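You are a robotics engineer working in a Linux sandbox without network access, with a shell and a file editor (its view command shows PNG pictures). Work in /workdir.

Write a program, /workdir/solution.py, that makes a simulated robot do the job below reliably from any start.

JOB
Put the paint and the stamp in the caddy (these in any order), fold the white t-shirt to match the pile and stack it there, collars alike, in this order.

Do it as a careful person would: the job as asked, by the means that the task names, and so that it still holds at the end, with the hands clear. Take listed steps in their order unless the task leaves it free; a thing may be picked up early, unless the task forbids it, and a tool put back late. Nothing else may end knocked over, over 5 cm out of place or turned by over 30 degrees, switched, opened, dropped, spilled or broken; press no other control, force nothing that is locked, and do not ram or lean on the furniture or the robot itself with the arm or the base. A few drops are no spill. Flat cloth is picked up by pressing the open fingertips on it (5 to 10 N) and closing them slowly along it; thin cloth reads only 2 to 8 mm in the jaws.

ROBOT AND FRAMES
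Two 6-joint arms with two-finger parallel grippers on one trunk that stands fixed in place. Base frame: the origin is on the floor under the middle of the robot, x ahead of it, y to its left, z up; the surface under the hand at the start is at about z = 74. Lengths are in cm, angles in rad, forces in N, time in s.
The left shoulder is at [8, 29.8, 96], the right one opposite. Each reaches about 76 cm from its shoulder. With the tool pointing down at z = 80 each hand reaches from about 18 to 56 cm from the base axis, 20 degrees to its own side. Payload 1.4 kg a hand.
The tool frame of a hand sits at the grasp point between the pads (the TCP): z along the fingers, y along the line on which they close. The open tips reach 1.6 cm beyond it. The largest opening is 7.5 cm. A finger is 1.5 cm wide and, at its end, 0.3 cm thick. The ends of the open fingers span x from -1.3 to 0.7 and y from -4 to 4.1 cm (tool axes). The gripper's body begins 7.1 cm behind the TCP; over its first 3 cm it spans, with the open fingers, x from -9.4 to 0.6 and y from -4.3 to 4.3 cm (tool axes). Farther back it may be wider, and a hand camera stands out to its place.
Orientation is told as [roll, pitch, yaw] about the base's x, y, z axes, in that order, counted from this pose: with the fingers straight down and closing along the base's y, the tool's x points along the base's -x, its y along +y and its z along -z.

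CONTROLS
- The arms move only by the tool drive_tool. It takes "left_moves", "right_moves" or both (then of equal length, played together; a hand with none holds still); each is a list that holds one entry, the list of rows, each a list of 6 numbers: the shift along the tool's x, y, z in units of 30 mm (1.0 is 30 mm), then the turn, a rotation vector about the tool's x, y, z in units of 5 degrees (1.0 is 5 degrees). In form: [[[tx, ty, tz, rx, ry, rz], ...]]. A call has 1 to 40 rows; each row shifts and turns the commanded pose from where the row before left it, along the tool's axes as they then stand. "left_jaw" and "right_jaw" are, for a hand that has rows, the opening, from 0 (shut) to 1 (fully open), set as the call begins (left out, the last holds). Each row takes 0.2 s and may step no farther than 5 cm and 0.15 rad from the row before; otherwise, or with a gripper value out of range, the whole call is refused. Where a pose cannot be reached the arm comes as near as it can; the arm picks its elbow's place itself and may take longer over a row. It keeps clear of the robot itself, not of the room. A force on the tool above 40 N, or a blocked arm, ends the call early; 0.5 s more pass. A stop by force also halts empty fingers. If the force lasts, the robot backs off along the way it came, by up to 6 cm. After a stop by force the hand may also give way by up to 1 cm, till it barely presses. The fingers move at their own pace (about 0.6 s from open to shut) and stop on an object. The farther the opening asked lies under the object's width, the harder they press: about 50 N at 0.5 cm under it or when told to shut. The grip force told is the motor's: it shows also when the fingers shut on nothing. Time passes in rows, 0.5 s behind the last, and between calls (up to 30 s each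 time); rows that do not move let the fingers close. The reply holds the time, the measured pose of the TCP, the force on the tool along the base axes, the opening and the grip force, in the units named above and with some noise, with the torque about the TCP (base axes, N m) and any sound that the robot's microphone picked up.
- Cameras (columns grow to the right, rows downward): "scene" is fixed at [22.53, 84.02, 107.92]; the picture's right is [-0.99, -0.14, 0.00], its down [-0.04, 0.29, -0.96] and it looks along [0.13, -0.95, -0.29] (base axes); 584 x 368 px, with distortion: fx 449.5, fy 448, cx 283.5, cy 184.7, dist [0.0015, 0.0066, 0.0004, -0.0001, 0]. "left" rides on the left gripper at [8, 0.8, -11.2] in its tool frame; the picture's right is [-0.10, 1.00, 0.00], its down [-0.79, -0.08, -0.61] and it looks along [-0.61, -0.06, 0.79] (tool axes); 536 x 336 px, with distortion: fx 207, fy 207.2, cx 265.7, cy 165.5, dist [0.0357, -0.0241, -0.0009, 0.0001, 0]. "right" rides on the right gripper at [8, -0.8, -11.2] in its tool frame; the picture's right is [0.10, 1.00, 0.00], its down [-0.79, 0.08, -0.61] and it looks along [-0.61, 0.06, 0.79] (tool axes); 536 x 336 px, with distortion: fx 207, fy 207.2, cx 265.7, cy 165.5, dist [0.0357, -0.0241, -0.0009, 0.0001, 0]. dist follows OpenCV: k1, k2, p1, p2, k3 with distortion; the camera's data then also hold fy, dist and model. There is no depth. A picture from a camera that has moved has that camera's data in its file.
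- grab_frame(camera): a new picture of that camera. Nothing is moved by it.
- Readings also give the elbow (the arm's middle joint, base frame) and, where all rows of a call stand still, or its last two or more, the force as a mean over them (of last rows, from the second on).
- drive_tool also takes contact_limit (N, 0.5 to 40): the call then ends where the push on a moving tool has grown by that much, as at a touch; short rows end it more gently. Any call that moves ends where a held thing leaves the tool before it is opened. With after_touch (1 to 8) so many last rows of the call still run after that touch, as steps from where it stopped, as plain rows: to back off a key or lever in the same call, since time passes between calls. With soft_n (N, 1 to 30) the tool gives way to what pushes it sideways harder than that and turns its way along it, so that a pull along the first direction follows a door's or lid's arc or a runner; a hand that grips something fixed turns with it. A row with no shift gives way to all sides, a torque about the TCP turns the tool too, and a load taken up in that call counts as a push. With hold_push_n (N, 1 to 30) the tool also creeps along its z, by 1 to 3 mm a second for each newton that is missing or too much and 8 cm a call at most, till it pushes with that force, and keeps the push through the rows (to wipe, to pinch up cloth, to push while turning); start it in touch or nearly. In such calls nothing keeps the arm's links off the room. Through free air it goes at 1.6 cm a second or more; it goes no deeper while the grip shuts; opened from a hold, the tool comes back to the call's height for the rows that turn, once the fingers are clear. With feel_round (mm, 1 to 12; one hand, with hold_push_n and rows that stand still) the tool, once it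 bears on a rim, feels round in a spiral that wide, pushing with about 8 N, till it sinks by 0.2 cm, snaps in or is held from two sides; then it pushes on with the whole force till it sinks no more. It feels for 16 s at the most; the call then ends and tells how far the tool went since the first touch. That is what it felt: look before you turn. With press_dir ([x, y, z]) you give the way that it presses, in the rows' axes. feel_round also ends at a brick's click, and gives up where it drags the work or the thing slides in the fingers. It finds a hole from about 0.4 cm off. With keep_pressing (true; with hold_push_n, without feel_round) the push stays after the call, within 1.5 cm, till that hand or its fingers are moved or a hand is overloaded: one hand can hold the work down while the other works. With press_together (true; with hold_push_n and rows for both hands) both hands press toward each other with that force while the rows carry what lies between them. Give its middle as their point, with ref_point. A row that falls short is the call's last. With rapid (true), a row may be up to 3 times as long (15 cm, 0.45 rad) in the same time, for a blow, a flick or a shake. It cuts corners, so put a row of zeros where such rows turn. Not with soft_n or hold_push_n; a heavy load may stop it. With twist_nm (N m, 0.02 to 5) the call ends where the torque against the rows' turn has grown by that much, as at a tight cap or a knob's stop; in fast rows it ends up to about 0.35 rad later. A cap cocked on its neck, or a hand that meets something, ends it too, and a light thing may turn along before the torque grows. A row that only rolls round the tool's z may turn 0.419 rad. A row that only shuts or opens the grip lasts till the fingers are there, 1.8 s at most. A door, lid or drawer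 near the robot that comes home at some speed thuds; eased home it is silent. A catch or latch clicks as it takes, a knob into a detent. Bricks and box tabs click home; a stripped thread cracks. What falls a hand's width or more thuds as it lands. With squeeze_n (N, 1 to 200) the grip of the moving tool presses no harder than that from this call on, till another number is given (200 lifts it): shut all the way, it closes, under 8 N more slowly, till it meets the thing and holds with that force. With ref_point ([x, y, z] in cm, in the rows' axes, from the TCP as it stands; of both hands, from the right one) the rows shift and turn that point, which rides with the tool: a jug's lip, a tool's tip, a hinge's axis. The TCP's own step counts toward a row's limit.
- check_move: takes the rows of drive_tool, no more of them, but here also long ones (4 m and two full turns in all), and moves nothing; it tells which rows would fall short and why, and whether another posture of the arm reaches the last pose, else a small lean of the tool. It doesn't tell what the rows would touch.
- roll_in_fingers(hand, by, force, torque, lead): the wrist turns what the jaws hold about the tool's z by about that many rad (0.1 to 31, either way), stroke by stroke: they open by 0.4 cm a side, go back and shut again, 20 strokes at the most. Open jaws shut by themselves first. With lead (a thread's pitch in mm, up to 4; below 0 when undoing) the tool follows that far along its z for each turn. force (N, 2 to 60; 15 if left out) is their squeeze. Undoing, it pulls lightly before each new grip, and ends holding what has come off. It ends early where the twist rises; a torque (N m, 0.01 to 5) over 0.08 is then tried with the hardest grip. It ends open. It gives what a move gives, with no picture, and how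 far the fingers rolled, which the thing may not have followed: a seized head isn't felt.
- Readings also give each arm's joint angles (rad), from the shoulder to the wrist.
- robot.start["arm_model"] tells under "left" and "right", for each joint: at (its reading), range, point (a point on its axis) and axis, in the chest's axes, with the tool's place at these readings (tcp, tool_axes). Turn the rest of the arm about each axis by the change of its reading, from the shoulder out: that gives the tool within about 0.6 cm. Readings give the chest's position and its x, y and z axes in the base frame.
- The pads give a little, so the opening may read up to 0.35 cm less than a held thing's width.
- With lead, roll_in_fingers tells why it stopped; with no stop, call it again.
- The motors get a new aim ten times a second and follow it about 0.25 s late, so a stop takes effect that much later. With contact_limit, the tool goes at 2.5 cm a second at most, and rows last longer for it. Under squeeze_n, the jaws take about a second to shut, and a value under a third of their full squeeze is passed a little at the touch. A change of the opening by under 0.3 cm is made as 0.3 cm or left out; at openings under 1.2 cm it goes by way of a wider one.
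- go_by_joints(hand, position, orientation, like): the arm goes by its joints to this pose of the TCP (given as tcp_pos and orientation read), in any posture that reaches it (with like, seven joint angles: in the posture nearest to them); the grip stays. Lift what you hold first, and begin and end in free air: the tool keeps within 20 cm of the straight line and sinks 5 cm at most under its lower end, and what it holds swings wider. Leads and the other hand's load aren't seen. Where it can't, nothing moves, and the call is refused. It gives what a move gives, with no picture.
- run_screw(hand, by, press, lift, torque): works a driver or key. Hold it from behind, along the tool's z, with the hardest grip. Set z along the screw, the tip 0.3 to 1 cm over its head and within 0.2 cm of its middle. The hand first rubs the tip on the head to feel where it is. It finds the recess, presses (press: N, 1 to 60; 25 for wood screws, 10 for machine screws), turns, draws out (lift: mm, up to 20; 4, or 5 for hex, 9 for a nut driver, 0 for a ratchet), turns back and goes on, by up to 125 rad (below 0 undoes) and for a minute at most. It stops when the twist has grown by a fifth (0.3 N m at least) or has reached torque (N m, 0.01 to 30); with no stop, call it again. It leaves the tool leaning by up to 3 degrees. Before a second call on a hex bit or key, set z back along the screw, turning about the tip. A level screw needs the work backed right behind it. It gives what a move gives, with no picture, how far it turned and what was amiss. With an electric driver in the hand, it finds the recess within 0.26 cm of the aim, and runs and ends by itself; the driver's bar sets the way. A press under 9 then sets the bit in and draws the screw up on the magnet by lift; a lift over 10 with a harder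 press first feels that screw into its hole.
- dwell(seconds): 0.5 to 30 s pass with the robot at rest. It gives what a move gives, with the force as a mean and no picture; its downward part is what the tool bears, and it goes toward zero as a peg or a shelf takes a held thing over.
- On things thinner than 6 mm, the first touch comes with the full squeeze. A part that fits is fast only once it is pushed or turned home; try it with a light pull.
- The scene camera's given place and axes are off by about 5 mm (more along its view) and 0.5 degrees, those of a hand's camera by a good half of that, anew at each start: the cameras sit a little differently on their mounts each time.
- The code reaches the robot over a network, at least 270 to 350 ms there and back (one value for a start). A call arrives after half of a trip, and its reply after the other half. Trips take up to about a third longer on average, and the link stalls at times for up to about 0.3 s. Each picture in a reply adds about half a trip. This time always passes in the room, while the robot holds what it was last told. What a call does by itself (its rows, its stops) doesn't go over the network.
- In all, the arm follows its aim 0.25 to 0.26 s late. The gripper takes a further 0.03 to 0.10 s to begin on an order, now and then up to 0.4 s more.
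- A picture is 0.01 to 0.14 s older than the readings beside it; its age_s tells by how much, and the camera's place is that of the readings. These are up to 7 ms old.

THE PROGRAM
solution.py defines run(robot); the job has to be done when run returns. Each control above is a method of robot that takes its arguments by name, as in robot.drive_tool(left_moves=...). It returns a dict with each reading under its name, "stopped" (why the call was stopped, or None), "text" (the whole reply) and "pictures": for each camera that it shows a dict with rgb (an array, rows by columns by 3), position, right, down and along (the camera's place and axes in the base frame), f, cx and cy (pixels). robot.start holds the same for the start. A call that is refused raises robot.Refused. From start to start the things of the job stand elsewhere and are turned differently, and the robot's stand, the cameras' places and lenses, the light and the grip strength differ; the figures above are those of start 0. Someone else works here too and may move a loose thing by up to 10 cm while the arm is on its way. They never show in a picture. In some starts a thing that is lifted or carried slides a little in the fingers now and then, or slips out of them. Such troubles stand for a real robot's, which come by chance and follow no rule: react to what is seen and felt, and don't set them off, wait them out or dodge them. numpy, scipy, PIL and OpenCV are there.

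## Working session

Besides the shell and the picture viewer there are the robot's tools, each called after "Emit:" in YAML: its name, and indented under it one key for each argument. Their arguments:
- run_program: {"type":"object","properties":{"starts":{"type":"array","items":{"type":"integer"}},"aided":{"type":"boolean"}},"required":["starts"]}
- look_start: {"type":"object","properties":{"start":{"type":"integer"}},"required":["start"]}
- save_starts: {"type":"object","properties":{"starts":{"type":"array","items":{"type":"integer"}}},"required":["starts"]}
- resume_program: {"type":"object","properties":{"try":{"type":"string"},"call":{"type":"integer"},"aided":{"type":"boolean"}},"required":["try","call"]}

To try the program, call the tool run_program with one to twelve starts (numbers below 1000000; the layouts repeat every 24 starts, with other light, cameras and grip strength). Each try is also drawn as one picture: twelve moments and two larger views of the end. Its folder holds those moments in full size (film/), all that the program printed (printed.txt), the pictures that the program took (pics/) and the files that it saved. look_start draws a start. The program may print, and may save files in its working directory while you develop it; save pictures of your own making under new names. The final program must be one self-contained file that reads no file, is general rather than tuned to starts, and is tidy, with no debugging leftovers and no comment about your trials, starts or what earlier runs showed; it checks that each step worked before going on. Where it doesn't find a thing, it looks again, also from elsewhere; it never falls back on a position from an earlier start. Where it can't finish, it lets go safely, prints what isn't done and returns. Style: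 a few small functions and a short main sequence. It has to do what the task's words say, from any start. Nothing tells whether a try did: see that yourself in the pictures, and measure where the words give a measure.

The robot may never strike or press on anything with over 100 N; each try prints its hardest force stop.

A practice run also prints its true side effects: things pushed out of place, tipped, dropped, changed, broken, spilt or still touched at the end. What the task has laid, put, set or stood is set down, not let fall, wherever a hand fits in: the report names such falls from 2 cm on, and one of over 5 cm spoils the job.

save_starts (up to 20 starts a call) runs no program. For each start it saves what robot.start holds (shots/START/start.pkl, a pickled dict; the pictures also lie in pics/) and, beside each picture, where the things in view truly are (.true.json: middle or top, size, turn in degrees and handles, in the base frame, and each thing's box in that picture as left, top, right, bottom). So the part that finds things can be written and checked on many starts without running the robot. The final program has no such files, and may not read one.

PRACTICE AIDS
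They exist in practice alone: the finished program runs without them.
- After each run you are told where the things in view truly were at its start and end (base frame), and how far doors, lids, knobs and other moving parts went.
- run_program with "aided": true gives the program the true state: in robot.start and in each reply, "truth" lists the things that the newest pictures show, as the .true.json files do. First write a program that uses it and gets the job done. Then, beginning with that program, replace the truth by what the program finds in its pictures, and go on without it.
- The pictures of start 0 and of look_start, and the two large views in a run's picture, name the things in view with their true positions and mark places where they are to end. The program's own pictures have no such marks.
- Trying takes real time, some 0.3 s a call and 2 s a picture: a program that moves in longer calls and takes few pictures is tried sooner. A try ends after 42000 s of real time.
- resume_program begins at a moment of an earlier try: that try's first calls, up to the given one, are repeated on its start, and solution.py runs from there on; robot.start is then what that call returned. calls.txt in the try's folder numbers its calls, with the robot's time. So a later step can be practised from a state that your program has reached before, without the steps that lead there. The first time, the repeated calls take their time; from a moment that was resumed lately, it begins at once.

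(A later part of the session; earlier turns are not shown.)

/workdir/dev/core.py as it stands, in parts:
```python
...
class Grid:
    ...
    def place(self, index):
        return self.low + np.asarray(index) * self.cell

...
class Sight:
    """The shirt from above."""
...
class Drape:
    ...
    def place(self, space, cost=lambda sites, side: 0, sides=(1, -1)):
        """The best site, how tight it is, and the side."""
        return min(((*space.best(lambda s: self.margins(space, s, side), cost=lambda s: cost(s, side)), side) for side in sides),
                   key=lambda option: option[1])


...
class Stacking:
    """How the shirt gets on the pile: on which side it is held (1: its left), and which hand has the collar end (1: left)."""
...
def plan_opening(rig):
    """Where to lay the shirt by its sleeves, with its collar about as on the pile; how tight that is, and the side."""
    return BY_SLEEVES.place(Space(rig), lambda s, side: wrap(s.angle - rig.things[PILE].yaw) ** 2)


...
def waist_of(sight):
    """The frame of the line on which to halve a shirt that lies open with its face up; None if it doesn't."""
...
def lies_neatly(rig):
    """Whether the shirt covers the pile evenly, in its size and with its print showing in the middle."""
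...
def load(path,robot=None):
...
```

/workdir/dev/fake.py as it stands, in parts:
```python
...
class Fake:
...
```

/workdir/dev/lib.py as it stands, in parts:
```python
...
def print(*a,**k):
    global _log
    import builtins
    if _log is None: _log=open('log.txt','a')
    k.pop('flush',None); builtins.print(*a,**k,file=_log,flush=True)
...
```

```bash
cd /workdir/dev; cat t61.py; cat t67.py; cat x1_util.py e_full.py build.sh; cat devtools.py
```

```text
from fake import *
import sys,time
S.film=lambda rig:None; S.log=lambda *a:None
for f in sorted(sum([glob.glob('/workdir/runs/'+g+'/k*.pkl') for g in sys.argv[1:]],[])):
    rig,plan,sight,pk=case(f); places=S.fold_line(sight,plan,9); marks={}
    P,LG=S.pinch,S.let_go
    def pinch(rig,*a): P(rig,*a); marks['pinch']={h:rig.read(h) for h in S.HANDS}; rig.robot.track.clear()
    def lg(rig,*a): marks['end']={h:rig.read(h) for h in S.HANDS}; marks['track']=list(rig.robot.track); rig.robot.track.clear(); LG(rig,*a); marks['track'].append({h:sum([t[h] for t in rig.robot.track],[]) for h in S.HANDS})
    S.pinch,S.let_go=pinch,lg; t0=time.time()
    S.fold_onto_pile(rig,plan,places); S.pinch,S.let_go=P,LG; t0=time.time()-t0
    def A(poses):
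        line=S.unit((poses['left'][0]-poses['right'][0])[:2]); out=S.perp(line)*(-np.sign(plan.half))
        return np.array([lean(rig,h,poses[h],line*(1 if h=='left' else -1),out)[:2] for h in S.HANDS[::plan.collar]])
    a,b=A(marks['pinch']),A(marks['end']); T=marks['track']; top=A({h:T[1][h][-1] for h in S.HANDS}); far=A({h:T[2][h][-1] for h in S.HANDS})
    G=[min(S.apart({h:t[h][k] for h in S.HANDS},1) for k in range(len(t['left']))) for t in T]; J=[min(S.joints(h,*p)[1] for h in S.HANDS for p in t[h]) for t in T]
    print(f.split('/')[-2][1:].replace('_start','/').ljust(6),plan.collar,'lean',np.round(a[:,1]),'d',np.round(b[:,1]-a[:,1]),'roll',np.round(b[:,0]),'top',np.round(top[:,1]-a[:,1]),np.round(top[:,0]),'far',np.round(far[:,1]-a[:,1]),np.round(far[:,0]),'gaps',np.round(G),'J',np.round(min(J),2),'rows',[len(t['left'])-1 for t in T][:5],round(t0))
from pv import *
import sys,time
S.log=lambda *a:None
rng=np.random.default_rng(0)
class Stop(Exception): pass
for d in sorted(sum([glob.glob('/workdir/runs/'+g) for g in sys.argv[1:]],[])):
    ks=sorted(glob.glob(d+'/k*.pkl'),key=lambda f:int(f.split('/k')[-1][:-4]))
    if not ks: continue
    rig,vs,_=S.load(ks[-1]); home=rig.homes[0]; p0=rig.things[S.PILE]; sight=S.Sight(rig,vs,p0.xy,S.PILE.height+2); outline=p0.site.local(sight.outline())
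    rig.travel=rig.move=rig.settle=lambda *a,**k:True
    res=[]
    for trial in range(3):
        rig.note(p0); state=dict(n=0,last=p0,rub=0); space=S.Space(rig,without=['pile'])
        def follow(rig,face,e):
            L=np.linalg.norm(e.origin-state['last'].xy); state['n']+=1
            t=S.Thing(S.STACK,[*(e.origin+rng.normal(0,0.25+0.05*L,2)),e.angle+rng.normal(0,0.02+0.008*L)]); state['last']=t
            state['rub']=max(state['rub'],S.rubbing(space,S.Site([t.xy],np.array([t.yaw])),outline)[0]); return t
        S.follow=follow; t0=time.time(); ok=S.push_home(rig,sight,home); t=state['last']
        res.append(f"{'ok' if ok else 'NO'} n{state['n']} off {np.linalg.norm(t.xy-home.xy):.1f} turn {S.wrap(t.yaw-home.yaw):.2f} gap {S.off_shelf(np.array([t.site(*p) for p in outline])).min():.1f} rub {state['rub']:.1f}")
    print(d[-3:],np.round(p0.xy),round(sight.area),' | '.join(res),round((time.time()-t0)/(state['n']+1),2),flush=True)

def draw(rig,sh,name,spots=()):
    g=sh.grid; im=gridlines(show(sh.hues,sh.seen),g); t=rig.robot.shirt()
    if t:
        for k,p in enumerate(t['own_corners']+[t['neck']]): cv2.putText(im,'hHsSn'[k],np.array(topx(g,p))+[-3,3],0,.35,(255,0,0))
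        log('TRUTH',name,t['own_corners'],t['neck'],t['lies_open'],t['top_z'],'area',sh.area,{k:v for k,v in t.items() if k not in('name','centre','corners','top_z','own_corners','lies_open','neck','box')})
    for xy,yaw in spots: cv2.line(im,topx(g,xy+1.75*perp(way(yaw))),topx(g,xy-1.75*perp(way(yaw))),(0,0,255),1)
    cv2.imwrite(name+'.png',im); save(name,(rig,sh.views,t)); return t
def named(t): return {k:np.array(p[:2]) for k,p in zip('hHsSn',t['own_corners']+[t['neck']])}
def resumed(robot,path):
    robot=Spy(robot); rig,views,t=load('/workdir/runs/'+path+'.pkl',robot); robot.rig=rig; robot.last=t
    rig.now=robot.start; rig.aim={h:rig.read(h) for h in HANDS}
    if not hasattr(rig,'mounts'): rig.mounts={'left':np.array([8,.8,-11.2]),'right':np.array([8,-.8,-11.2])}
    return rig,views,t
def queue():
    import json
    q=json.load(open('/workdir/dev/queue.json'))
    if 'dry' not in _os.getcwd(): json.dump(q[1:],open('/workdir/dev/queue.json','w'))
    log('PARAMS',q[0]); return q[0]
def film(rig):
    snap(rig,'scene',f's{rig.robot.n}'); t=rig.robot.shirt(); log('FILM',t and (t['own_corners'],t['neck'],t['top_z']))

def in_time(rig,need=0):
    if _time.time()-rig.robot.t0+need>LIMIT: raise Failed('out of wall time')
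LIMIT=10000

_run=run
def run(robot):
    try: _run(robot)
    except Exception as e:
        import traceback; log(traceback.format_exc()); print('CRASH',repr(e)[:100])
#!/bin/bash
cd /workdir/dev; cat p?_*.py devtools.py x0_begin.py x1_util.py x2_fold.py > core.py; cat core.py ${1:-/dev/null} > ../solution.py; python3 -m py_compile ../solution.py


# ---- development only
import time as _time, pickle as _pickle, builtins as _b, os as _os
np.set_printoptions(precision=2, suppress=True, linewidth=200)
def log(*a):
    with open('log.txt','a') as f: _b.print(*a,file=f)
class Spy:
    def __init__(s,robot):
        s._r=robot; s.start=robot.start; s.Refused=robot.Refused; s.n=0; s.t0=_time.time(); s.truth=robot.start.get('truth'); s.rig=None; s.tag=''; s.piles=[]; s.last=None
    def __getattr__(s,name):
        def f(**kw):
            r=getattr(s._r,name)(**kw); s.n+=1
            if r.get('truth'):
                s.truth=r['truth']; s.piles=[t for t in s.truth if 'yellow' in t['name'] and t['centre'][2]>76] or s.piles; s.last=next((t for t in s.truth if t['name'].startswith('white')),s.last)
            if 'left_tcp_pos' in r:
                hs=[h for h in HANDS if h+'_moves' in kw] or HANDS
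                extra=[l[:170] for l in r['text'].split('\n') if not l.startswith(('left_','right_','t:','chest','left joints','right joints'))]
                def P(h):
                    R=Rotation.from_euler('xyz',r[h+'_orientation']).as_matrix()@DOWN
                    return corrected(h,(np.array(r[h+'_tcp_pos']),R),s.rig.error[h])[0] if s.rig else 0
                import inspect
                who='/'.join(fr.function for fr in inspect.stack(0)[1:7][::-1] if fr.function not in('drive','run','<module>','f','_run_code','_run_module_as_main'))
                log(f"#{s.n} t={r['t']} w={_time.time()-s.t0:.0f} {who[-40:]}",*[f"| {h[0]} {P(h)} F{r[h+'_force']} o{r[h+'_opening']} g{r[h+'_gripper_force']}" for h in hs],*extra)
            return r
        return f
    def shirt(s):
        return s.last
def _strip(o):
    import copy
    return o
def save(name,obj):
    class P(_pickle.Pickler):
        def persistent_id(s,o):
            return 'robot' if isinstance(o,Spy) else 'K'+next(k for k in('PAINT','STAMP','CADDY','PILE','STACK') if globals()[k] is o) if isinstance(o,Kind) else None
        def reducer_override(s,o):
            if type(o).__module__==Rig.__module__ and not isinstance(o,type) and hasattr(o,'__dict__') and type(o).__name__ in globals():
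                d=dict(o.__dict__)
                if isinstance(o,View):
                    for k in('shade','rgb','clear','known_hues'): d.pop(k)
                if isinstance(o,Rig): d['now']={k:v for k,v in d['now'].items() if k!='pictures'}; d.pop('dev',None)
                if isinstance(o,Grid): d['shape']=d.pop('xy').shape[:2]
                if isinstance(o,Table): d['inside']=d['inside'].astype('f2')
                return (dict,(),None,None,iter(list(d.items())+[('__cls__',type(o).__name__)]))
            return NotImplemented
    try:
        with open(name+'.pkl','wb') as f: P(f).dump(obj)
    except Exception as e: log('SAVE FAILED',name,repr(e)[:200])
def load(path,robot=None):
    class U(_pickle.Unpickler):
        def persistent_load(s,pid): return robot if pid=='robot' else globals()[pid[1:]]
    memo={}; views=[]
    def fix(o):
        if id(o) in memo: return memo[id(o)]
        if isinstance(o,dict) and '__cls__' in o:
            c=globals()[o['__cls__']]; n=c.__new__(c); memo[id(o)]=n
            n.__dict__.update({k:fix(v) for k,v in o.items() if k!='__cls__'})
            if c is View: views.append(n)
            if c is Grid and 'shape' in o: n.xy=n.low+n.cell*np.stack(np.meshgrid(*map(np.arange,n.shape),indexing='ij'),-1)
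            if c is Table: n.inside=n.inside.astype(float)
            return n
        if isinstance(o,dict): return {k:fix(v) for k,v in o.items()}
        if isinstance(o,(list,tuple)): return type(o)(fix(v) for v in o)
        return o
    raw=U(open(path,'rb')).load(); out=fix(raw)
    for v in views:
        rgb=np.asarray(v.lens['rgb'],np.float32)+4; v.shade=np.log(rgb.mean(2)); v.rgb=cv2.GaussianBlur(rgb,(0,0),0.8); v.clear=v.unhidden(); v.known_hues=None
    return out
def show(hues,seen=None):
    """hue raster -> BGR picture with x up, y left"""
    r,b,l=np.moveaxis(hues,-1,0); c=np.stack([b+0.1,0*r,r+0.36],-1); c=np.exp(c-c.max(-1,keepdims=True)+l[...,None]+5.2)
    im=np.clip(c*1.15,0,255).astype('u1')
    if seen is not None: im[seen<=0]=0
    return np.ascontiguousarray(im[::-1,::-1])
def topx(grid,xy):
    i,j=(np.asarray(xy)[:2]-grid.low)/grid.cell; H,W=grid.xy.shape[:2]
    return int(round(W-1-j)),int(round(H-1-i))
def gridlines(im,grid,step=10):
    hi=grid.xy[-1,-1]
    for x in np.arange(np.ceil(grid.low[0]/step)*step,hi[0],step):
        for y in np.arange(np.ceil(grid.low[1]/step)*step,hi[1],step):
            cv2.circle(im,topx(grid,(x,y)),1,(0,0,0),-1)
        cv2.putText(im,f'{x:.0f}',(0,topx(grid,(x,0))[1]+4),0,.35,(0,255,0))
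    for y in np.arange(np.ceil(grid.low[1]/step)*step,hi[1],step): cv2.putText(im,f'{y:.0f}',(topx(grid,(0,y))[0]-8,im.shape[0]-3),0,.35,(0,255,0))
    return im
def snap(rig,cam,name):
    cv2.imwrite(name+'.png',rig.robot.grab_frame(camera=cam)['pictures'][cam]['rgb'][:,:,::-1])

_look=Rig.look
def _look2(rig,hand):
    v=_look(rig,hand); _os.makedirs('v',exist_ok=True); save(f'v/{rig.robot.n:03d}',v); return v
Rig.look=_look2
```

```bash
cd /workdir/dev; cat p7_cloth.py p8_shirt.py
```

```text
# ---------------------------------------------------------------- handling cloth

STIFFNESS = np.array([9000.0, 9000.0, 3000.0])


def tips_at(xy, height, R):
    """The pose that has the lowest point of the shut fingertips at a height over a place."""
    return at(xy, height + 0.8 * abs(R[2, 0])) - R @ [-0.3, 0, TIP], R


def tips(rig, hand):
    p, R = rig.pose(hand)
    return p + R @ [-0.3, 0, TIP] - (TABLE + 0.8 * abs(R[2, 0])) * UP


def ground(rig, xy):
    """The height of what lies under a place: the pile or the table."""
    return PILE.height * (np.abs(rig.things[PILE].site.local(xy)) < [11.3, 9.3]).all()


def pressed(hand, pose, force):
    """The aim at which the soft joints push straight down with a force at a read pose."""
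    q = joints(hand, *pose)[0]
    links, R = chain(hand, q)
    levers = (pose[0] - links[:3])[:, :2] @ way(q[0])
    bent, bent_axes = chain(hand, q + np.r_[0, force * levers / STIFFNESS, 0, 0])
    return pose[0] + bent[-1] - links[-1], bent_axes @ R.T @ pose[1]


def pinch_options(rig, hand, xy, yaw, leeway, wished=None):
    """Cost and pose of pinches with level fingertips at a yaw or, less gladly, its opposite, give or take a leeway."""
    options = []
    for off, back in product(np.linspace(-leeway, leeway, 1 + 2 * int(leeway / 0.24)), (0, np.pi)):
        twist = abs(wrap(yaw + back + off - azimuth(hand, xy)))
        options += [(0.01 * twist + 0.04 * (back + abs(off) + (abs(tilt - 0.3) if wished is None else 2 * abs(tilt - wished))),
                     tips_at(xy, ground(rig, xy) + 2, attitude(yaw + back + off, tilt)))
                    for tilt in np.arange(-0.48, 0.85, 0.12) if twist < 2.2]
    return options


def plan_corners(rig, corners):
    """For each hand's corner (place, heading) the place and tool axes of the best pinch; and the room that they leave."""
    poses, room = choose(rig, {h: pinch_options(rig, h, xy, easier_yaw(h, xy, xy, yaw, 0)[0], 1.0)
                               for h, (xy, yaw) in corners.items()}, 4.0)
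    return {h: (xy, poses[h][1]) for h, (xy, yaw) in corners.items()}, room


def plan_line(rig, places, goals, yaw, tilts=(None, None)):
    """The same for a line with a place for each hand, with the wrists set for carrying it to goals."""
    turned = bearing_of(goals) - bearing_of(places)
    poses, room = choose(rig, {h: pinch_options(rig, h, places[h], easier_yaw(h, places[h], goals[h], yaw, turned)[0], 0.3, tilt)
                               for h, tilt in zip(HANDS, tilts)}, 4.5)
    return {h: (xy, poses[h][1]) for h, xy in places.items()}, room


def grips_of(spots):
    """The tool axes of two pinches, in the frame of the line between them."""
    return {h: turn(-UP * bearing_of({g: xy for g, (xy, Q) in spots.items()})) @ R for h, (_, R) in spots.items()}


def bearing_of(places):
    """The heading of the line from the right hand's place to the left one's, counted from straight across."""
    line = places["left"] - places["right"]
    return np.arctan2(-line[..., 0], line[..., 1])


def easier_yaw(hand, start, end, yaw, turned):
    """Of a yaw and its opposite, the one that twists a wrist less on a way along which it is turned; and how much."""
    change = turned - azimuth(hand, end) + azimuth(hand, start)
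    midway = wrap(2 * (yaw - azimuth(hand, start)) + change) / 2
    return azimuth(hand, start) + midway - change / 2, abs(midway) + abs(change) / 2


def expect(rig, places, within):
    for hand, place in places.items():
        if np.linalg.norm(tips(rig, hand) - place) > within:
            raise Missed(f"the {hand} hand fell short")


def press_on(rig, spots, width, force=6.0):
    """Set open fingertips down; spots hold a place and tool axes for each hand."""
    def poses(height):
        return {h: tips_at(xy, ground(rig, xy) + height, R) for h, (xy, R) in spots.items()}

    idle = {h: parked(h) for h in HANDS if h not in spots and not holding(rig, h)}
    rig.travel(poses(3.5) | idle, jaws={h: width for h in spots})
    expect(rig, {h: [*xy, ground(rig, xy) + 3.5] for h, (xy, R) in spots.items()}, 2.5)
    rig.move({h: [pose] for h, pose in poses(2).items()}, step=2.5)
    touch = {h: rig.as_read(h, pose) for h, pose in poses(0).items()}
    rig.drive({h: [between(rig.aim[h], p, 0.5), p] + [pressed(h, p, force * k / 3) for k in (1, 2, 3)]
               for h, p in touch.items()}, pressing=True)


def pinch(rig, spots, width=3.5):
    """Press open fingertips on cloth, shut them and lift a little; a hand that comes up empty presses again, harder."""
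    for force in (6.0, 9.0):
        press_on(rig, spots, width, force)
        rig.grip({h: 0 for h in spots}, rows=1)
        rig.move({h: [tips_at(xy, ground(rig, xy) + 2.5, R)] for h, (xy, R) in spots.items()}, step=1.2,
                 jaws={h: 0 for h in spots})
        spots = {h: spot for h, spot in spots.items() if not holding(rig, h)}
        if not spots:
            return
    raise Missed("a pinch is empty")


def holding(rig, hand):
    return 0.05 < rig.opening(hand) < 2.0


def span(rig):
    return np.linalg.norm(tips(rig, "left") - tips(rig, "right"))


def twist_of(hand, pose):
    """How far a tool is turned about its own axis from its arm's heading."""
    across = perp(way(azimuth(hand, pose[0]))) @ (pose[1] @ DOWN)[:2]
    return float(np.arctan2(across[0], across[1]))


def carrying_options(hand, point, twist, lean):
    """Cost and pose of ways to have the fingertips at a point (x, y, height), leaning outward as wished."""
    bearing = azimuth(hand, point)
    return [(0.03 * abs(tilt - lean) + 0.15 * abs(roll),
             tips_at(point, point[2], turn(np.r_[way(bearing), 0] * roll) @ attitude(bearing + twist, tilt, bearing)))
            for tilt in np.arange(-0.6, 1.9, 0.1) for roll in (0, -0.3, 0.3)]


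def kept_options(hand, points, grips):
    """The same for one of two hands that should keep their grips as they are against the line between them."""
    point, R = points[hand], turn(UP * bearing_of(points)) @ grips[hand]
    twist = twist_of(hand, (point, R))
    R = turn(UP * (np.clip(twist, -1.8, 1.8) - twist)) @ R
    return [(0.1 * abs(tilt) + 0.05 * abs(roll), tips_at(point, point[2], turn(roll * unit(np.cross(R[:, 1], UP))) @ R @ turn([0, tilt, 0])))
            for tilt in np.linspace(-1.2, 1.2, 17) for roll in np.linspace(-1.2, 1.2, 17)]


def sweep(rig, paths, yaws=None, lean=0.3, grips=None, step=3.5, within=5.0, **options):
    """Carry what the hands hold along paths of (x, y, height), in step, turning them to some yaws or keeping their grips."""
    paths = {h: np.vstack([tips(rig, h), path]) for h, path in paths.items()}
    lengths = np.max([np.linalg.norm(np.diff(path, axis=0), axis=1) for path in paths.values()], 0)
    marks = np.r_[0, np.cumsum(lengths)]
    first = {h: twist_of(h, rig.pose(h)) for h in paths}
    last = {h: np.clip(wrap(yaws[h] - azimuth(h, paths[h][-1])) if yaws else first[h], -1.8, 1.8) for h in paths}
    stops = []
    for s in np.concatenate([np.linspace(a, b, 2 + int((b - a) / 12))[1:] for a, b in zip(marks, marks[1:])]):
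        points = {h: np.array([np.interp(s, marks, c) for c in path.T]) for h, path in paths.items()}
        poses, room = choose(rig, {h: kept_options(h, points, grips) if grips else
                                   carrying_options(h, points[h], first[h] + s / marks[-1] * (last[h] - first[h]), lean) for h in paths}, 2.0)
        stops.append(poses)
        if room < 0.03: log('   stop', room, len(poses) > 1 and apart(poses), *[p[0] for p in poses.values()]) #DEV
    rig.move({h: [poses[h] for poses in stops] for h in paths}, step=step, swing=0.14, **options)
    expect(rig, {h: path[-1] for h, path in paths.items()}, within)
    if not all(holding(rig, h) for h in paths):
        raise Missed("the cloth has slipped out")


def lay(rig, site, half, path, yaws=None, **options):
    """Carry the line of cloth between the hands till it lies across a site, and along a path of (ahead, height) there."""
    now = {h: tips(rig, h) for h in HANDS}
    first, turned = bearing_of(now), bearing_of(site.ends(0, half)) - bearing_of(now)
    start, goal = (now["left"] + now["right"]) / 2, np.r_[site(path[0][0], 0), path[0][1]]
    stops = []
    for share in np.linspace(0, 1, 2 + int(max(abs(turned) / 0.4, np.linalg.norm(goal - start) / 15)))[1:]:
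        middle = start + [share, share, share ** 0.5 if goal[2] > start[2] else share] * (goal - start)
        width = span(rig) / 2 + share ** 0.5 * (abs(half) - span(rig) / 2)
        stops.append((Site(middle[:2], first + share * turned).ends(0, width), middle[2]))
    stops += [(site.ends(ahead, half), height) for ahead, height in path[1:]]
    yaws = yaws or {h: twist_of(h, rig.pose(h)) + azimuth(h, now[h]) + turned for h in HANDS}
    sweep(rig, {h: [(*places[h], height) for places, height in stops] for h in HANDS}, yaws, pressing=True, **options)


def let_go(rig, hands, width=3.5):
    rig.grip({h: width for h in hands}, rows=1, squeeze_n=200)
    rig.move({h: [rig.raised(h, rig.pose(h), min(rig.pose(h)[0][2] + rise, TABLE + 50)) for rise in (2, 8)] for h in hands})


# ---------------------------------------------------------------- seeing the shirt

class Sight:
    """The shirt from above."""

    def __init__(self, rig, views, near, height=0.5):
        reach = 19 if height > PILE.height else 42
        self.views, self.grid = views, Grid(np.array(near[:2]) - reach, np.array(near[:2]) + reach, 0.25)
        self.hues, self.seen = from_above(views, self.grid, height)
        inside = rig.table.grid.value(rig.table.inside, self.grid.xy)
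        self.on_table = inside > 0.3
        cloth = white(self.hues) & (self.seen > 0) & self.on_table
        # The floor is as pale as the shirt, and a strip of it may show inside the table's edge.
        cloth &= (inside > 2) | self.grid.opened(cloth, 1.25)
        plain = largest(self.grid.closed(self.grid.opened(cloth, 0.5), 0.75))
        dotted = self.grid.opened(self.grid.closed(cloth & convex(plain), 1.25), 1.0)
        self.mask = ndimage.binary_fill_holes(largest(plain | dotted))
        self.cells = self.grid.xy[self.mask]
        self.area = len(self.cells) * self.grid.cell ** 2
        self.middle = self.cells.mean(0) if self.area else np.array(near[:2])

    def blind_spot(self):
        """The middle of the largest patch on or beside the shirt that no picture shows well."""
        blind = (self.grid.distance(self.mask) < 2) & (self.seen < 0.011) & self.on_table & (self.grid.xy[..., 0] > 18)
        blind = largest(blind)
        return self.grid.xy[blind].mean(0) if blind.sum() * self.grid.cell ** 2 > 3 else None

    def hull(self):
        return cv2.approxPolyDP(cv2.convexHull(self.cells.astype(np.float32)), 1.8, True)[:, 0].astype(float)

    def outline(self):
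        """Places all round the edge, about 2 cm apart."""
        return self.grid.place(cv2.findContours(self.mask.astype(np.uint8), cv2.RETR_EXTERNAL, cv2.CHAIN_APPROX_NONE)[0][0][::8, 0, ::-1])

    def corner(self, direction, inset=1.9):
        """Where to pinch the corner that sticks out farthest in a direction, and the heading in which it points."""
        if not self.area:
            raise Missed("no cloth where it was expected")
        far = self.cells @ direction
        tip = self.cells[(far > far.max() - 0.3) & (np.linalg.norm(self.cells - self.cells[np.argmax(far)], axis=1) < 3)].mean(0)
        outward = unit(tip - self.cells[np.linalg.norm(self.cells - tip, axis=1) < 4.5].mean(0))
        return tip - inset * outward, heading(outward)

    def sharpness(self, xy, radius=5.0):
        """The share of the surroundings of a place that isn't cloth."""
        return 1 - (np.linalg.norm(self.cells - xy, axis=1) < radius).sum() * (self.grid.cell / radius) ** 2 / np.pi

    def emblem(self):
        """The middle of the print on the chest; None if it doesn't show."""
        spots = printed(self.grid, self.hues, self.mask)
        return spots.mean(0) if len(spots) * self.grid.cell ** 2 > 5 else None

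    def extent(self, site, aside):
        """From where to where ahead the shirt reaches, along a line that runs to the side of a site."""
        ahead, beside = site.local(self.cells).T
        ahead = ahead[abs(beside - aside) < 0.6]
        return (ahead.min(), ahead.max()) if len(ahead) else (0.0, 0.0)

    def sides(self, site, levels):
        """The same across a site, at some distances ahead."""
        return np.array([self.extent(Site(site.origin, site.angle + np.pi / 2), -ahead) for ahead in levels])


def see_shirt(rig, near, height=0.5):
    """Take pictures until the whole shirt has been seen."""
    views, spot = [], near
    for twist in (0.0, 0.0, 0.7, -0.7, 0.0, 1.2, -1.2):
        hand = nearer(spot)
        pose = vantage(rig, hand, spot, 36, twist)
        if pose is not None:
            rig.travel({hand: pose, other(hand): parked(other(hand))}, jaws={hand: 7.5})
            views.append(rig.look(hand))
        sight = Sight(rig, views, near, height)
        spot = sight.blind_spot()
        if spot is None:
            break
    return sight


def find_shirt(rig):
    """See the shirt where it was left, or else look for it all over the table."""
    for _ in range(3):
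        near, sight = rig.shirt, see_shirt(rig, rig.shirt)
        rig.shirt = sight.middle if sight.area > 120 else largest_white(rig, tour(rig)).mean(0)
        if sight.area > 120 and np.linalg.norm(sight.middle - near) < 16:
            return sight
    raise Failed("the shirt was not found")


def largest_white(rig, views):
    """The places of the table that the largest white thing covers."""
    grid = rig.table.grid
    hues, seen = from_above(views, grid, 2)
    cells = grid.xy[largest(grid.opened(white(hues) & (seen > 0) & (rig.table.inside > 1), 1.5))]
    if not len(cells):
        raise Failed("the shirt was not found")
    return cells


def body_of(sight):
    """The likeliest frame at the middle of the hem that faces the collar, and its flaw: under 1 if the shirt lies open."""
    hull, levels, found = sight.hull(), np.arange(7, 20, 2.0), [(None, np.inf)]
    for site in [Site((a + b) / 2, heading(perp(b - a))) for a, b in zip(hull, np.roll(hull, -1, 0)) if np.linalg.norm(b - a) > 16]:
        for _ in range(3):
            site = Site(site(np.median([sight.extent(site, b)[0] for b in range(-9, 10, 3)]), 0), site.angle)
            slope, offset = np.polyfit(levels, sight.sides(site, levels).mean(1), 1)
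            site = Site(site(0, offset), site.angle + np.arctan(slope))
        widths, sleeves = np.diff(sight.sides(site, levels)), np.abs(sight.sides(site, range(22, 44))).max(0)
        hems, tops = np.transpose([sight.extent(site, b) for b in (-8, -4, 0, 4, 8)])
        found.append((site, max(np.abs(widths - 31).max() / 2.5, np.ptp(hems) / 2.5, (31.5 - tops.min()) / 2.5, (20 - sleeves.min()) / 3)))
    return min(found, key=lambda option: option[1])


def loose_corners(sight):
    """For a shirt that lies folded once: the corner that is likely a sleeve, the apex, and 1 if the first is the left one
    as seen from the hem, else -1.  None for a heap."""
    hull = sight.hull()
    a, b = max(zip(hull, np.roll(hull, -1, 0)), key=lambda side: np.linalg.norm(side[1] - side[0]))
    base = Site((a + b) / 2, heading(perp(b - a)))
    tops, ends = ({side: sight.corner(unit(side * base.aside + lead * base.ahead)) for side in (1, -1)} for lead in (1.7, 0.25))
    hem = max(ends, key=lambda side: base.local(tops[side][0])[0] + 10 * sight.sharpness(ends[side][0], 14))
    if np.linalg.norm(b - a) > 34 and base.local(tops[hem][0])[0] > 14 and np.linalg.norm(tops[hem][0] - ends[-hem][0]) > 20:
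        return ends[-hem], tops[hem], -hem
    return None
```

```bash
cd /workdir/dev; ./build.sh e_full.py; cat pv.py | head -30; cat fake.py | head -60
```

```text
"""views of see_again calls in old runs"""
import core as S, numpy as np, glob, re, json, os
from PIL import Image
from scipy.spatial.transform import Rotation
os.makedirs('/tmp/dry_start0',exist_ok=True); os.chdir('/tmp/dry_start0')
def looks(d,only_after_packet=True):
    ks=sorted(glob.glob(d+'/k*.pkl'),key=lambda f:int(f.split('/k')[-1][:-4]))
    if not ks: return
    rig,vs,_=S.load(ks[-1]); n0=int(ks[-1].split('/k')[-1][:-4]); mount={v.hand:v.mount for v in vs}
    ref={'right':mount.get('right')}
    if ref['right'] is None:
        for f in glob.glob(d+'/[oh]*.pkl'):
            m={v.hand:v.mount for v in S.load(f)[1]}
            if 'right' in m: ref['right']=m['right']; break
    C=[int(l.split()[0]) for l in open(d+'/calls.txt') if 'grab' in l]
    P=sorted(glob.glob(d+'/pics/*.png'),key=lambda f:int(f.split('/')[-1].split('_')[0]))[3:]
    calls=[]; rig.now=dict(rig.now)
    for l in open(d+'/log.txt'):
        m=re.match(r'#(\d+) ',l)
        if m:
            n=int(m[1])
            if 'look_at' in l and n+1 in C: calls.append(n+1)
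            elif 'look_at' not in l and 'look' not in l.split()[3]: calls=[]
        elif l.startswith('see_again'):
            T=eval(l.split('TRUE ')[1])
            if n>n0 and calls and len(T)==2:
                views=[]
                for c in calls:
                    f=P[C.index(c)]
                    if 'right' not in f: continue
"""replay of the last fold on a fake robot"""
import core as S, numpy as np, glob, re, os
from scipy.spatial.transform import Rotation
os.makedirs('/tmp/dry_start0',exist_ok=True); os.chdir('/tmp/dry_start0')
class Fake:
    Refused=RuntimeError
    def __init__(s,rig): s.start=dict(rig.now); s.now=dict(rig.now); s.track=[]; s.n=0
    def drive_tool(s,**k):
        n=dict(s.now); n['text']=''; n['stopped']=None; P={}
        for h in S.HANDS:
            p=np.array(n[h+'_tcp_pos'],float); R=Rotation.from_euler('xyz',n[h+'_orientation']).as_matrix()@S.DOWN; P[h]=[(p,R)]
            if h+'_moves' in k:
                for r in k[h+'_moves'][0]:
                    r=np.array(r); p=p+R@r[:3]*3; R=R@Rotation.from_rotvec(r[3:]*5,degrees=True).as_matrix(); P[h].append((p,R))
                n[h+'_tcp_pos']=list(p); n[h+'_orientation']=list(Rotation.from_matrix(R@S.DOWN).as_euler('xyz'))
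            if h+'_jaw' in k: n[h+'_opening']=max(0.3,7.5*k[h+'_jaw'])
        s.track.append(P); s.now=n; return n
def vec(s): return np.array([float(x) for x in s.split()])
def case(f):
    """f: k pickle -> rig, plan, sight, packet line"""
    rk,_,tk=S.load(f); d=f.rsplit('/',1)[0]; n=int(f.split('/k')[-1][:-4])
    hn=max(m for m in (int(g.split('/h')[-1][:-4]) for g in glob.glob(d+'/h*.pkl')) if m<n)
    rig,views,t=S.load(f'{d}/h{hn}.pkl'); L=open(d+'/log.txt').read().split('\n')
    end=max(i for i,l in enumerate(L) if re.match(r'#(\d+) ',l) and int(l[1:].split()[0])<=n)
    pl=[l for l in L[:end] if l.startswith('PLAN')][-1]; m=re.search(r'held (-?\d) collar (-?\d) pile \[(.*?)\] crease \[(.*?)\] (\S+)',pl)
    plan=S.Stacking(int(m[1]),int(m[2])); plan.crease=S.Site(S.np.array(vec(m[4])),float(m[5])); plan.pile=rk.things[S.PILE]
    sight=S.Sight(rig,views,rig.shirt,1.0); rig.home=rig.things[S.PILE]; rig.note(rk.things[S.PILE]); rig.robot=Fake(rig); rig.aim={h:rig.read(h) for h in S.HANDS}
    return rig,plan,sight,[l for l in L[end:] if l.startswith('PACKET')][0]
def lean(rig,h,pose,collar_dir,out_dir):
    """lean of the fingers along the line (away from the other hand +), across (outward +), and the jaw's yaw off the line"""
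    R=S.corrected(h,pose,rig.error[h])[1]; z=R[:,2]; y=R[:,1]
    return np.degrees([np.arctan2(z[:2]@collar_dir,-z[2]),np.arcsin(z[:2]@out_dir),np.arcsin(np.sign(y[:2]@out_dir)*(y[:2]@collar_dir)),np.arcsin(np.sign(y[:2]@out_dir)*y[2])])
```

```bash
cd /workdir/runs; for d in 039_start*; do echo $d $(ls $d/*.pkl | xargs -n1 basename | tr '\n' ' '); grep -a '^PLAN' $d/log.txt | cut -c1-170; done
```

```text
039_start146 h197.pkl h587.pkl k232.pkl k622.pkl o109.pkl o157.pkl o179.pkl o280.pkl o356.pkl o377.pkl o397.pkl o422.pkl o478.pkl o501.pkl o523.pkl o546.pkl o569.pkl stowed.pkl
PLAN side 1 held -1 collar 1 pile [ 42. -18.] crease [30. 18.] 3.316125578789226 [  3.8   1.6   3.2   9.  279. ]
PLAN side 1 held -1 collar 1 pile [ 44. -18.] crease [30. 18.] 3.316125578789226 [  3.9   1.7   3.7  14.  273. ]
039_start147 h381.pkl k414.pkl o151.pkl o211.pkl o235.pkl o262.pkl o291.pkl o313.pkl o338.pkl o361.pkl stowed.pkl
PLAN side 1 held -1 collar -1 pile [ 42. -40.] crease [38.  2.] 2.443460952792061 [ 5.6  5.4  2.2 52.  45. ]
039_start149 h237.pkl h483.pkl k519.pkl o121.pkl o171.pkl o190.pkl o215.pkl o296.pkl o355.pkl o374.pkl o392.pkl o414.pkl o438.pkl o463.pkl stowed.pkl
PLAN side 1 held -1 collar -1 pile [ 54. -30.] crease [38.  2.] 2.443460952792061 [  6.9   5.2   0.1 105.   63. ]
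PLAN side 1 held 1 collar 1 pile [ 36. -18.] crease [48. -8.] 3.316125578789226 [  8.5   6.2  -1.2  42.  556. ]
039_start151 h330.pkl k365.pkl o128.pkl o199.pkl o244.pkl o267.pkl o291.pkl o312.pkl stowed.pkl
PLAN side 1 held -1 collar -1 pile [ 40. -40.] crease [ 46. -10.] 3.141592653589793 [ 4.8  8.6 -0.3 89.  27. ]
039_start152 h335.pkl h554.pkl k370.pkl k589.pkl o107.pkl o182.pkl o200.pkl o251.pkl o268.pkl o294.pkl o317.pkl o418.pkl o488.pkl o513.pkl o536.pkl stowed.pkl
PLAN side 1 held -1 collar 1 pile [ 40. -18.] crease [32. 16.] 3.316125578789226 [  5.2   1.1   4.9   4.  227. ]
PLAN side 1 held -1 collar 1 pile [ 40. -18.] crease [32. 16.] 3.316125578789226 [  5.1   1.1   5.1   4.  228. ]
039_start153 h270.pkl k303.pkl o106.pkl o181.pkl o205.pkl o231.pkl o254.pkl stowed.pkl
PLAN side 1 held -1 collar 1 pile [ 40. -18.] crease [32. 16.] 3.316125578789226 [  4.9   1.1   5.3   4.  228. ]
039_start155 h202.pkl k235.pkl o106.pkl o162.pkl o184.pkl stowed.pkl
PLAN side 1 held -1 collar 1 pile [ 40. -18.] crease [32. 16.] 3.316125578789226 [  4.6   1.1   5.    9.  227. ]
039_start156 h206.pkl k247.pkl o139.pkl o163.pkl o188.pkl o88.pkl stowed.pkl
PLAN side 1 held -1 collar -1 pile [ 58. -20.] crease [30. 10.] 2.9670597283903604 [  4.    0.9   1.  112.    4. ]
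039_start157 h487.pkl k520.pkl o128.pkl o188.pkl o211.pkl o228.pkl o253.pkl o270.pkl o292.pkl o311.pkl o334.pkl o381.pkl o405.pkl o424.pkl o446.pkl o469.pkl stowed.pkl
PLAN side 1 held -1 collar 1 pile [ 40. -18.] crease [32. 16.] 3.316125578789226 [  5.5   1.    5.3   6.  223. ]
039_start162 h368.pkl k409.pkl o108.pkl o182.pkl o202.pkl o220.pkl o256.pkl o280.pkl o297.pkl o324.pkl o349.pkl stowed.pkl
PLAN side 1 held -1 collar -1 pile [ 52. -12.] crease [32. 26.] 2.792526803190927 [ 2.4  0.5  3.7 17.  21. ]
039_start165 h287.pkl k323.pkl o117.pkl o185.pkl o221.pkl o242.pkl o267.pkl stowed.pkl
PLAN side 1 held -1 collar -1 pile [ 54. -32.] crease [36. -4.] 2.443460952792061 [  7.5   9.6  -0.8 108.   56. ]
039_start166 h247.pkl k287.pkl o109.pkl o149.pkl o172.pkl o197.pkl o222.pkl stowed.pkl
PLAN side 1 held -1 collar -1 pile [ 54. -30.] crease [36.  0.] 2.443460952792061 [  6.9   5.3   0.  107.   51. ]
```

```bash
cd /workdir/dev; cat > t68.py <<'E'
from fake import *
import sys,time
S.log=lambda *a:None
for d in sorted(sum([glob.glob('/workdir/runs/'+g) for g in sys.argv[1:]],[])):
    hs=sorted(int(g.split('/h')[-1][:-4]) for g in glob.glob(d+'/h*.pkl'))
    on=max(m for m in (int(g.split('/o')[-1][:-4]) for g in glob.glob(d+'/o*.pkl')) if m<hs[0])
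    rig,views,t=S.load(f'{d}/o{on}.pkl'); sight=S.Sight(rig,views,rig.shirt); waist=S.waist_of(sight); side=S.plan_opening(rig)[2]
    home=rig.things[S.PILE]; out=[]
    for signs in S.product((1,-1),repeat=2):
        p=S.Stacking(*signs); tt=p.place(rig,side,waist.angle); out.append((round(tt,1),signs,p.pile.xy,p.crease.origin,round(p.crease.angle,2),p.dev))
    out.sort(key=lambda o:o[0])
    print(d[-3:],int(d[-3:])%24,'home',np.round(home.xy),round(home.yaw,2),'|',*out[0],'|',*out[1][:3],flush=True)
E
time python3 t68.py '039_*'
```

```text
146 2 home [ 48. -45.] 0.53 | 6.0 (-1, 1) [ 42. -18.] [30. 18.] 3.32 [  3.9   1.5   3.2   9.  269. ] | 8.2 (1, 1) [ 40. -20.]
147 3 home [  5. -56.] 5.17 | 12.0 (-1, -1) [ 40. -40.] [44. -8.] 3.14 [ 5.9  5.   1.5 16.  24. ] | 14.2 (1, -1) [ 44. -38.]
149 5 home [  6. -52.] 5.61 | 16.2 (-1, -1) [ 40. -32.] [46. -6.] 3.14 [ 8.6  5.1 -0.6 41.  59. ] | 18.5 (1, -1) [ 42. -32.]
151 7 home [ 19. -48.] 5.24 | 15.9 (-1, -1) [ 40. -40.] [ 46. -10.] 3.14 [ 5.   8.6 -0.3 22.  25. ] | 19.1 (1, -1) [ 42. -38.]
152 8 home [ 45. -50.] 6.04 | 6.6 (-1, 1) [ 40. -18.] [32. 16.] 3.32 [  5.2   1.1   4.9   4.  214. ] | 7.3 (-1, -1) [ 50. -10.]
153 9 home [ 48. -49.] 6.12 | 6.2 (-1, 1) [ 40. -18.] [32. 16.] 3.32 [  4.9   1.1   5.3   4.  218. ] | 7.8 (-1, -1) [ 52. -10.]
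155 11 home [ 48. -48.] 6.27 | 5.9 (-1, 1) [ 40. -18.] [32. 16.] 3.32 [  4.6   1.    5.   10.  216. ] | 7.9 (1, 1) [ 38. -18.]
156 12 home [ 38. -28.] 5.9 | 6.6 (-1, -1) [ 40. -16.] [44. 24.] 2.27 [  3.2   3.1   4.4  24.  243. ] | 6.8 (-1, 1) [ 38. -20.]
157 13 home [ 31. -56.] 6.23 | 6.8 (-1, 1) [ 38. -18.] [32. 16.] 3.32 [  5.5   1.    5.4   6.  215. ] | 8.6 (1, 1) [ 38. -18.]
162 18 home [ 47. -22.] 5.98 | 3.6 (-1, -1) [ 48. -12.] [32. 28.] 2.79 [ 2.5  0.6  3.9 23.  44. ] | 4.7 (-1, 1) [ 40. -18.]
165 21 home [ 10. -64.] 5.58 | 21.9 (-1, -1) [ 40. -36.] [ 46. -10.] 3.14 [10.7  8.6 -0.7 61.  20. ] | 24.4 (1, -1) [ 42. -36.]
166 22 home [ 15. -58.] 5.67 | 17.7 (-1, -1) [ 40. -32.] [46. -6.] 3.14 [ 9.4  5.9 -0.4 70.  81. ] | 20.6 (1, -1) [ 42. -30.]
real	0m28.438s
user	0m27.854s
sys	0m0.855s
```

```bash
cd /workdir/dev; cat t44.py t45.py; time python3 t45.py '039_*' | cut -c1-250
```

```text
from core import *
import glob,sys
T=[]
for f in sys.argv[1:]:
    rig,views,t=load('/workdir/runs/'+f+'.pkl')
    pile=rig.things[PILE].site
    g=Grid((-17,-15),(17,15),0.1); g.xy=pile(g.xy[...,:1],g.xy[...,1:]); hues,seen=from_above(views,g,PILE.height+2); im=show(hues,seen)
    def px(p): a,b=pile.local(np.array(p[:2])); return int(im.shape[1]-(b+15)/.1),int(im.shape[0]-(a+17)/.1)
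    cv2.polylines(im,[np.array([px(pile(a,b)) for a,b in((11.3,9.3),(11.3,-9.3),(-11.3,-9.3),(-11.3,9.3))])],True,(0,0,255))
    for k,p in named(t).items(): cv2.putText(im,k,np.array(px(p))+[-3,3],0,.45,(255,0,0))
    cv2.putText(im,f[-9:],(3,14),0,.5,(0,0,255))
    d=f.split('/'); n=int(d[1][1:]); S=sorted([g for g in glob.glob('/workdir/runs/'+d[0]+'/s*.png') if -9<int(g.split('/')[-1][1:-4])-n<3],key=lambda g:int(g.split('/')[-1][1:-4]))
    w=im.shape[1]
    raw=views[0].lens['rgb'][:,:,::-1]; raw=cv2.resize(raw[20:320,118:418],(w,w))
    sc=[cv2.resize(cv2.imread(s)[y:y+h,150:300],(w,2*h),interpolation=cv2.INTER_CUBIC) for s,y,h in zip(S[-2:],(40,160),(170,80))]
    T.append(np.vstack([im,raw]+sc))
H=max(len(t) for t in T); T=[np.pad(t,((0,H-len(t)),(0,0),(0,0))) for t in T]
cv2.imwrite('v.png',np.hstack(T))
from core import *
import glob,sys
for f in sorted(sum([glob.glob('/workdir/runs/'+g+'/k*.pkl') for g in sys.argv[1:]],[])):
    rig,views,t=load(f); pile=rig.things[PILE].site
    c=np.array(t['corners'])[:,:2]; l=pile.local(c)
    print(f[-17:-4],'corners',l.ravel(),'sides',np.linalg.norm(c-np.roll(c,1,0),axis=1),'neck',pile.local(np.array(t['neck'][:2])),t['neck'][2],'centre',pile.local(np.array(t['centre'][:2])))
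print(t)
start146/k232 corners [-8.28  9.15 -9.74 -8.14  9.42 -6.86 11.98  6.69] sides [20.41 17.35 19.21 13.79] neck [7.81 0.86] 78.4 centre [-0.25  0.33]
start146/k622 corners [ -9.4    8.35 -10.56  -9.54   6.92 -10.23  11.33   8.07] sides [20.74 17.93 17.49 18.82] neck [ 8.65 -0.8 ] 78.3 centre [-0.62  0.03]
start147/k414 corners [ -9.42  -7.49   8.39  -8.1   11.08   7.85 -10.86   8.93] sides [16.48 17.82 16.18 21.97] neck [9.24 0.52] 78.3 centre [-0.75  0.59]
start149/k519 corners [ -9.24   8.18 -12.67  -9.73   8.19 -10.19   8.84   7.89] sides [18.09 18.24 20.86 18.09] neck [ 9.36 -1.23] 78.4 centre [-1.62 -0.75]
start151/k365 corners [ -9.66  -8.61   6.11  -9.83  10.97   6.97 -11.63   8.72] sides [17.43 15.82 17.49 22.66] neck [9.87 1.89] 78.3 centre [-1.82  0.48]
start152/k370 corners [ -9.65  -9.5    7.58 -10.06  10.77   5.49 -12.89   7.65] sides [17.45 17.24 15.88 23.76] neck [10.09 -0.08] 78.3 centre [-2.08 -0.64]
start152/k589 corners [-10.9   -7.52   7.32 -10.45  11.29   4.83 -12.13   8.35] sides [15.91 18.46 15.79 23.68] neck [ 9.79 -0.37] 78.3 centre [-1.71 -0.11]
start153/k303 corners [ -8.5   -9.12   9.73  -8.42  12.06   6.04 -11.8    8.37] sides [17.8  18.25 14.65 23.98] neck [10.82  0.68] 78.3 centre [-1.08 -0.04]
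start155/k235 corners [ -9.6   -9.59  10.1   -6.63  10.8    4.1  -10.17  10.46] sides [20.06 19.92 10.75 21.92] neck [ 9.44 -1.17] 78.3 centre [-2.77  0.17]
start156/k247 corners [ -9.27  -7.68   8.28  -9.68  10.43  11.23 -10.63  10.88] sides [18.61 17.66 21.02 21.06] neck [10.84  1.37] 78.3 centre [-0.3   1.56]
start157/k520 corners [ -9.63  -8.84   7.91  -8.45  11.75   5.88 -11.75   6.93] sides [15.91 17.55 14.84 23.53] neck [10.67  0.45] 78.3 centre [-1.42 -0.21]
start162/k409 corners [ -9.82  -8.46   7.56 -10.04  11.71   6.65 -11.32   7.43] sides [15.96 17.45 17.2  23.05] neck [9.97 1.6 ] 78.3 centre [-1.05  0.1 ]
start165/k323 corners [-10.62   6.08 -11.44  -8.55   7.1   -8.62  11.58   7.07] sides [22.22 14.65 18.54 16.31] neck [9.26 2.32] 78.3 centre [-1.43 -0.09]
start166/k287 corners [-10.58   7.6  -10.23  -9.41   6.73  -9.61  11.16  10.85] sides [21.99 17.01 16.95 20.94] neck [10.63  1.17] 78.3 centre [-0.5   0.64]
{'name': 'white t-shirt', 'centre': [53.6, -30.0, 79.7], 'corners': [[50.3, -18.2, 80.3], [39.7, -31.5, 79.2], [52.6, -42.5, 78.3], [69.1, -29.6, 78.5]], 'top_z': 82.0, 'own_corners': [[60.8, -33.1, 79.2], [54.4, -37.2, 79.6], [55.8, -31.8, 78.8], [5
real	0m0.979s
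user	0m1.075s
sys	0m0.098s
```

```bash
cd /workdir/dev; cat > t69.py <<'E'
from fake import *
import sys
S.film=lambda r:None; S.draw=lambda *a:None; S.log=lambda *a:print(*a[:9],end=' ')
for f in sorted(sum([glob.glob('/workdir/runs/'+g+'/k*.pkl') for g in sys.argv[1:]],[])):
    rig,views,t=S.load(f); rig.robot=Fake(rig)
    S.see_shirt=lambda rig,near,h: S.Sight(rig,views,near,h)
    print(f[-12:-4],end=' '); print(S.lies_neatly(rig))
E
python3 t69.py '039_*'; time python3 t61.py '039_*'
```

```text
146/k232 PACKET [-9.73  9.29 -7.98  9.29] size [19.02 17.27] out [2.54 0.84] print [-0.23 -0.58] area False
146/k622 PACKET [-10.11   9.9   -9.03   9.91] size [20.01 18.94] out [1.51 0.42] print [-1.24 -0.2 ] area True
147/k414 PACKET [-10.59  10.26  -8.33   9.05] size [20.84 17.38] out [1.1  0.84] print [-1.42 -0.38] area True
149/k519 PACKET [-11.44   8.53 -10.33   8.53] size [19.97 18.85] out [2.02 0.27] print [-1.47  0.67] area False
151/k365 PACKET [-11.35  10.21  -8.8    9.65] size [21.56 18.45] out [1.02 1.07] print [-2.54 -0.22] area True
152/k370 PACKET [-11.7   10.16  -9.38   8.18] size [21.86 17.56] out [1.66 1.04] print [-2.25 -1.08] area False
152/k589 PACKET [-11.69   9.97  -8.73   8.91] size [21.66 17.65] out [0.95 1.6 ] print [-2.02 -0.76] area False
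153/k303 PACKET [-11.33  10.7   -8.52   8.43] size [22.03 16.95] out [0.98 0.71] print [-2.34  0.39] area True
155/k235 PACKET [-12.61   9.48  -8.5    9.15] size [22.1  17.65] out [0.76 1.23] print [-0.51 -0.16] area True
156/k247 PACKET [-10.3   10.38  -8.59  11.12] size [20.67 19.72] out [1.41 1.12] print [-1.74 -0.19] area True
157/k520 PACKET [-11.66  10.48  -8.72   7.34] size [22.14 16.05] out [0.79 0.27] print [-1.18 -0.55] area False
162/k409 PACKET [-11.15   9.6   -8.62   8.94] size [20.75 17.56] out [1.2  1.31] print [-1.62  1.33] area True
165/k323 PACKET [-10.8    9.52  -9.17   8.08] size [20.32 17.24] out [1.37 0.34] print [-1.5   1.46] area True
166/k287 PACKET [-10.44  10.89  -8.83   9.92] size [21.32 18.75] out [0.84 0.75] print [-0.92  0.76] area True
39/146 1 lean [ 41. -27.] d [8. 2.] roll [-15. -10.] top [35. 23.] [ -8. -38.] far [-0.  1.] [ -7. -12.] gaps [3. 4. 5. 4. 5. 5.] J 0.09 rows [15, 19, 12, 10, 1] 7
39/146 1 lean [ 41. -27.] d [9. 5.] roll [ -7. -19.] top [40. 25.] [-48. -39.] far [-0.  1.] [ -6. -12.] gaps [4. 5. 5. 4. 5. 5.] J 0.11 rows [14, 21, 12, 10, 1] 7
39/147 -1 lean [-0. 31.] d [  0. -18.] roll [  0. -58.] top [4. 3.] [ 34. -77.] far [ -8. -13.] [  1. -44.] gaps [4. 4. 4. 6. 6. 3.] J 0.04 rows [16, 19, 12, 10, 1] 7
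39/149 1 lean [-47.  34.] d [-4. -9.] roll [-3. -2.] top [  0. -11.] [ 13. -36.] far [-10.  -4.] [  7. -20.] gaps [4. 7. 5. 4. 4. 4.] J 0.1 rows [14, 17, 12, 10, 1] 6
39/151 -1 lean [-47.  43.] d [1. 1.] roll [ 14. -47.] top [  8. -14.] [ 45. -74.] far [ 0. -7.] [ 14. -42.] gaps [4. 4. 4. 9. 9. 7.] J 0.06 rows [14, 26, 13, 10, 1] 7
39/152 1 lean [40. -0.] d [22. -6.] roll [  3. -16.] top [ 30. -13.] [ 40. -41.] far [  6. -11.] [ 12. -33.] gaps [4. 4. 4. 4. 4. 4.] J 0.1 rows [15, 21, 12, 11, 1] 7
39/152 1 lean [ 41. -20.] d [17. 12.] roll [ 14. -19.] top [37.  4.] [171. -22.] far [-0. -6.] [ 10. -16.] gaps [3. 4. 4. 4. 5. 4.] J 0.11 rows [15, 25, 18, 10, 1] 7
39/153 1 lean [ 41. -34.] d [18. -0.] roll [ 6. -6.] top [37.  3.] [ 60. -30.] far [-0. -0.] [ 7. -6.] gaps [4. 5. 5. 5. 6. 5.] J 0.08 rows [15, 17, 12, 12, 1] 7
39/155 1 lean [ 41. -27.] d [9. 1.] roll [  3. -11.] top [30.  3.] [ 31. -28.] far [ 0. -0.] [-4. -2.] gaps [4. 5. 4. 4. 5. 4.] J 0.09 rows [15, 23, 12, 10, 1] 7
39/156 -1 lean [-14.  34.] d [-0. -1.] roll [ 17. -27.] top [-11.   5.] [ 42. -70.] far [-19.  -2.] [ 32. -36.] gaps [4. 4. 4. 4. 4. 4.] J 0.09 rows [14, 19, 12, 10, 1] 5
39/157 1 lean [ 46. -27.] d [7. 1.] roll [  1. -10.] top [21.  2.] [ 51. -28.] far [ 2. -0.] [-11.   0.] gaps [4. 4. 4. 4. 5. 5.] J 0.09 rows [15, 18, 12, 10, 1] 6
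39/162 -1 lean [-21. -13.] d [0. 5.] roll [ -1. -28.] top [-3. 18.] [ 32. -69.] far [-26.   3.] [ -5. -20.] gaps [4. 4. 5. 5. 7. 3.] J 0.08 rows [14, 20, 12, 10, 1] 6
39/165 -1 lean [-7. -6.] d [-0. 16.] roll [  0. -60.] top [-10.  39.] [ 34. -66.] far [-17.  12.] [ 26. -43.] gaps [4. 4. 5. 5. 6. 2.] J 0.01 rows [14, 17, 12, 10, 1] 6
39/166 -1 lean [  0. -14.] d [ 0. 10.] roll [  9. -60.] top [-19.  32.] [ 34. -69.] far [-35.  -1.] [ 17. -43.] gaps [ 4.  4.  4.  4.  4. -0.] J 0.13 rows [14, 14, 12, 11, 1] 6
real	1m33.087s
user	1m28.859s
sys	0m4.485s
```

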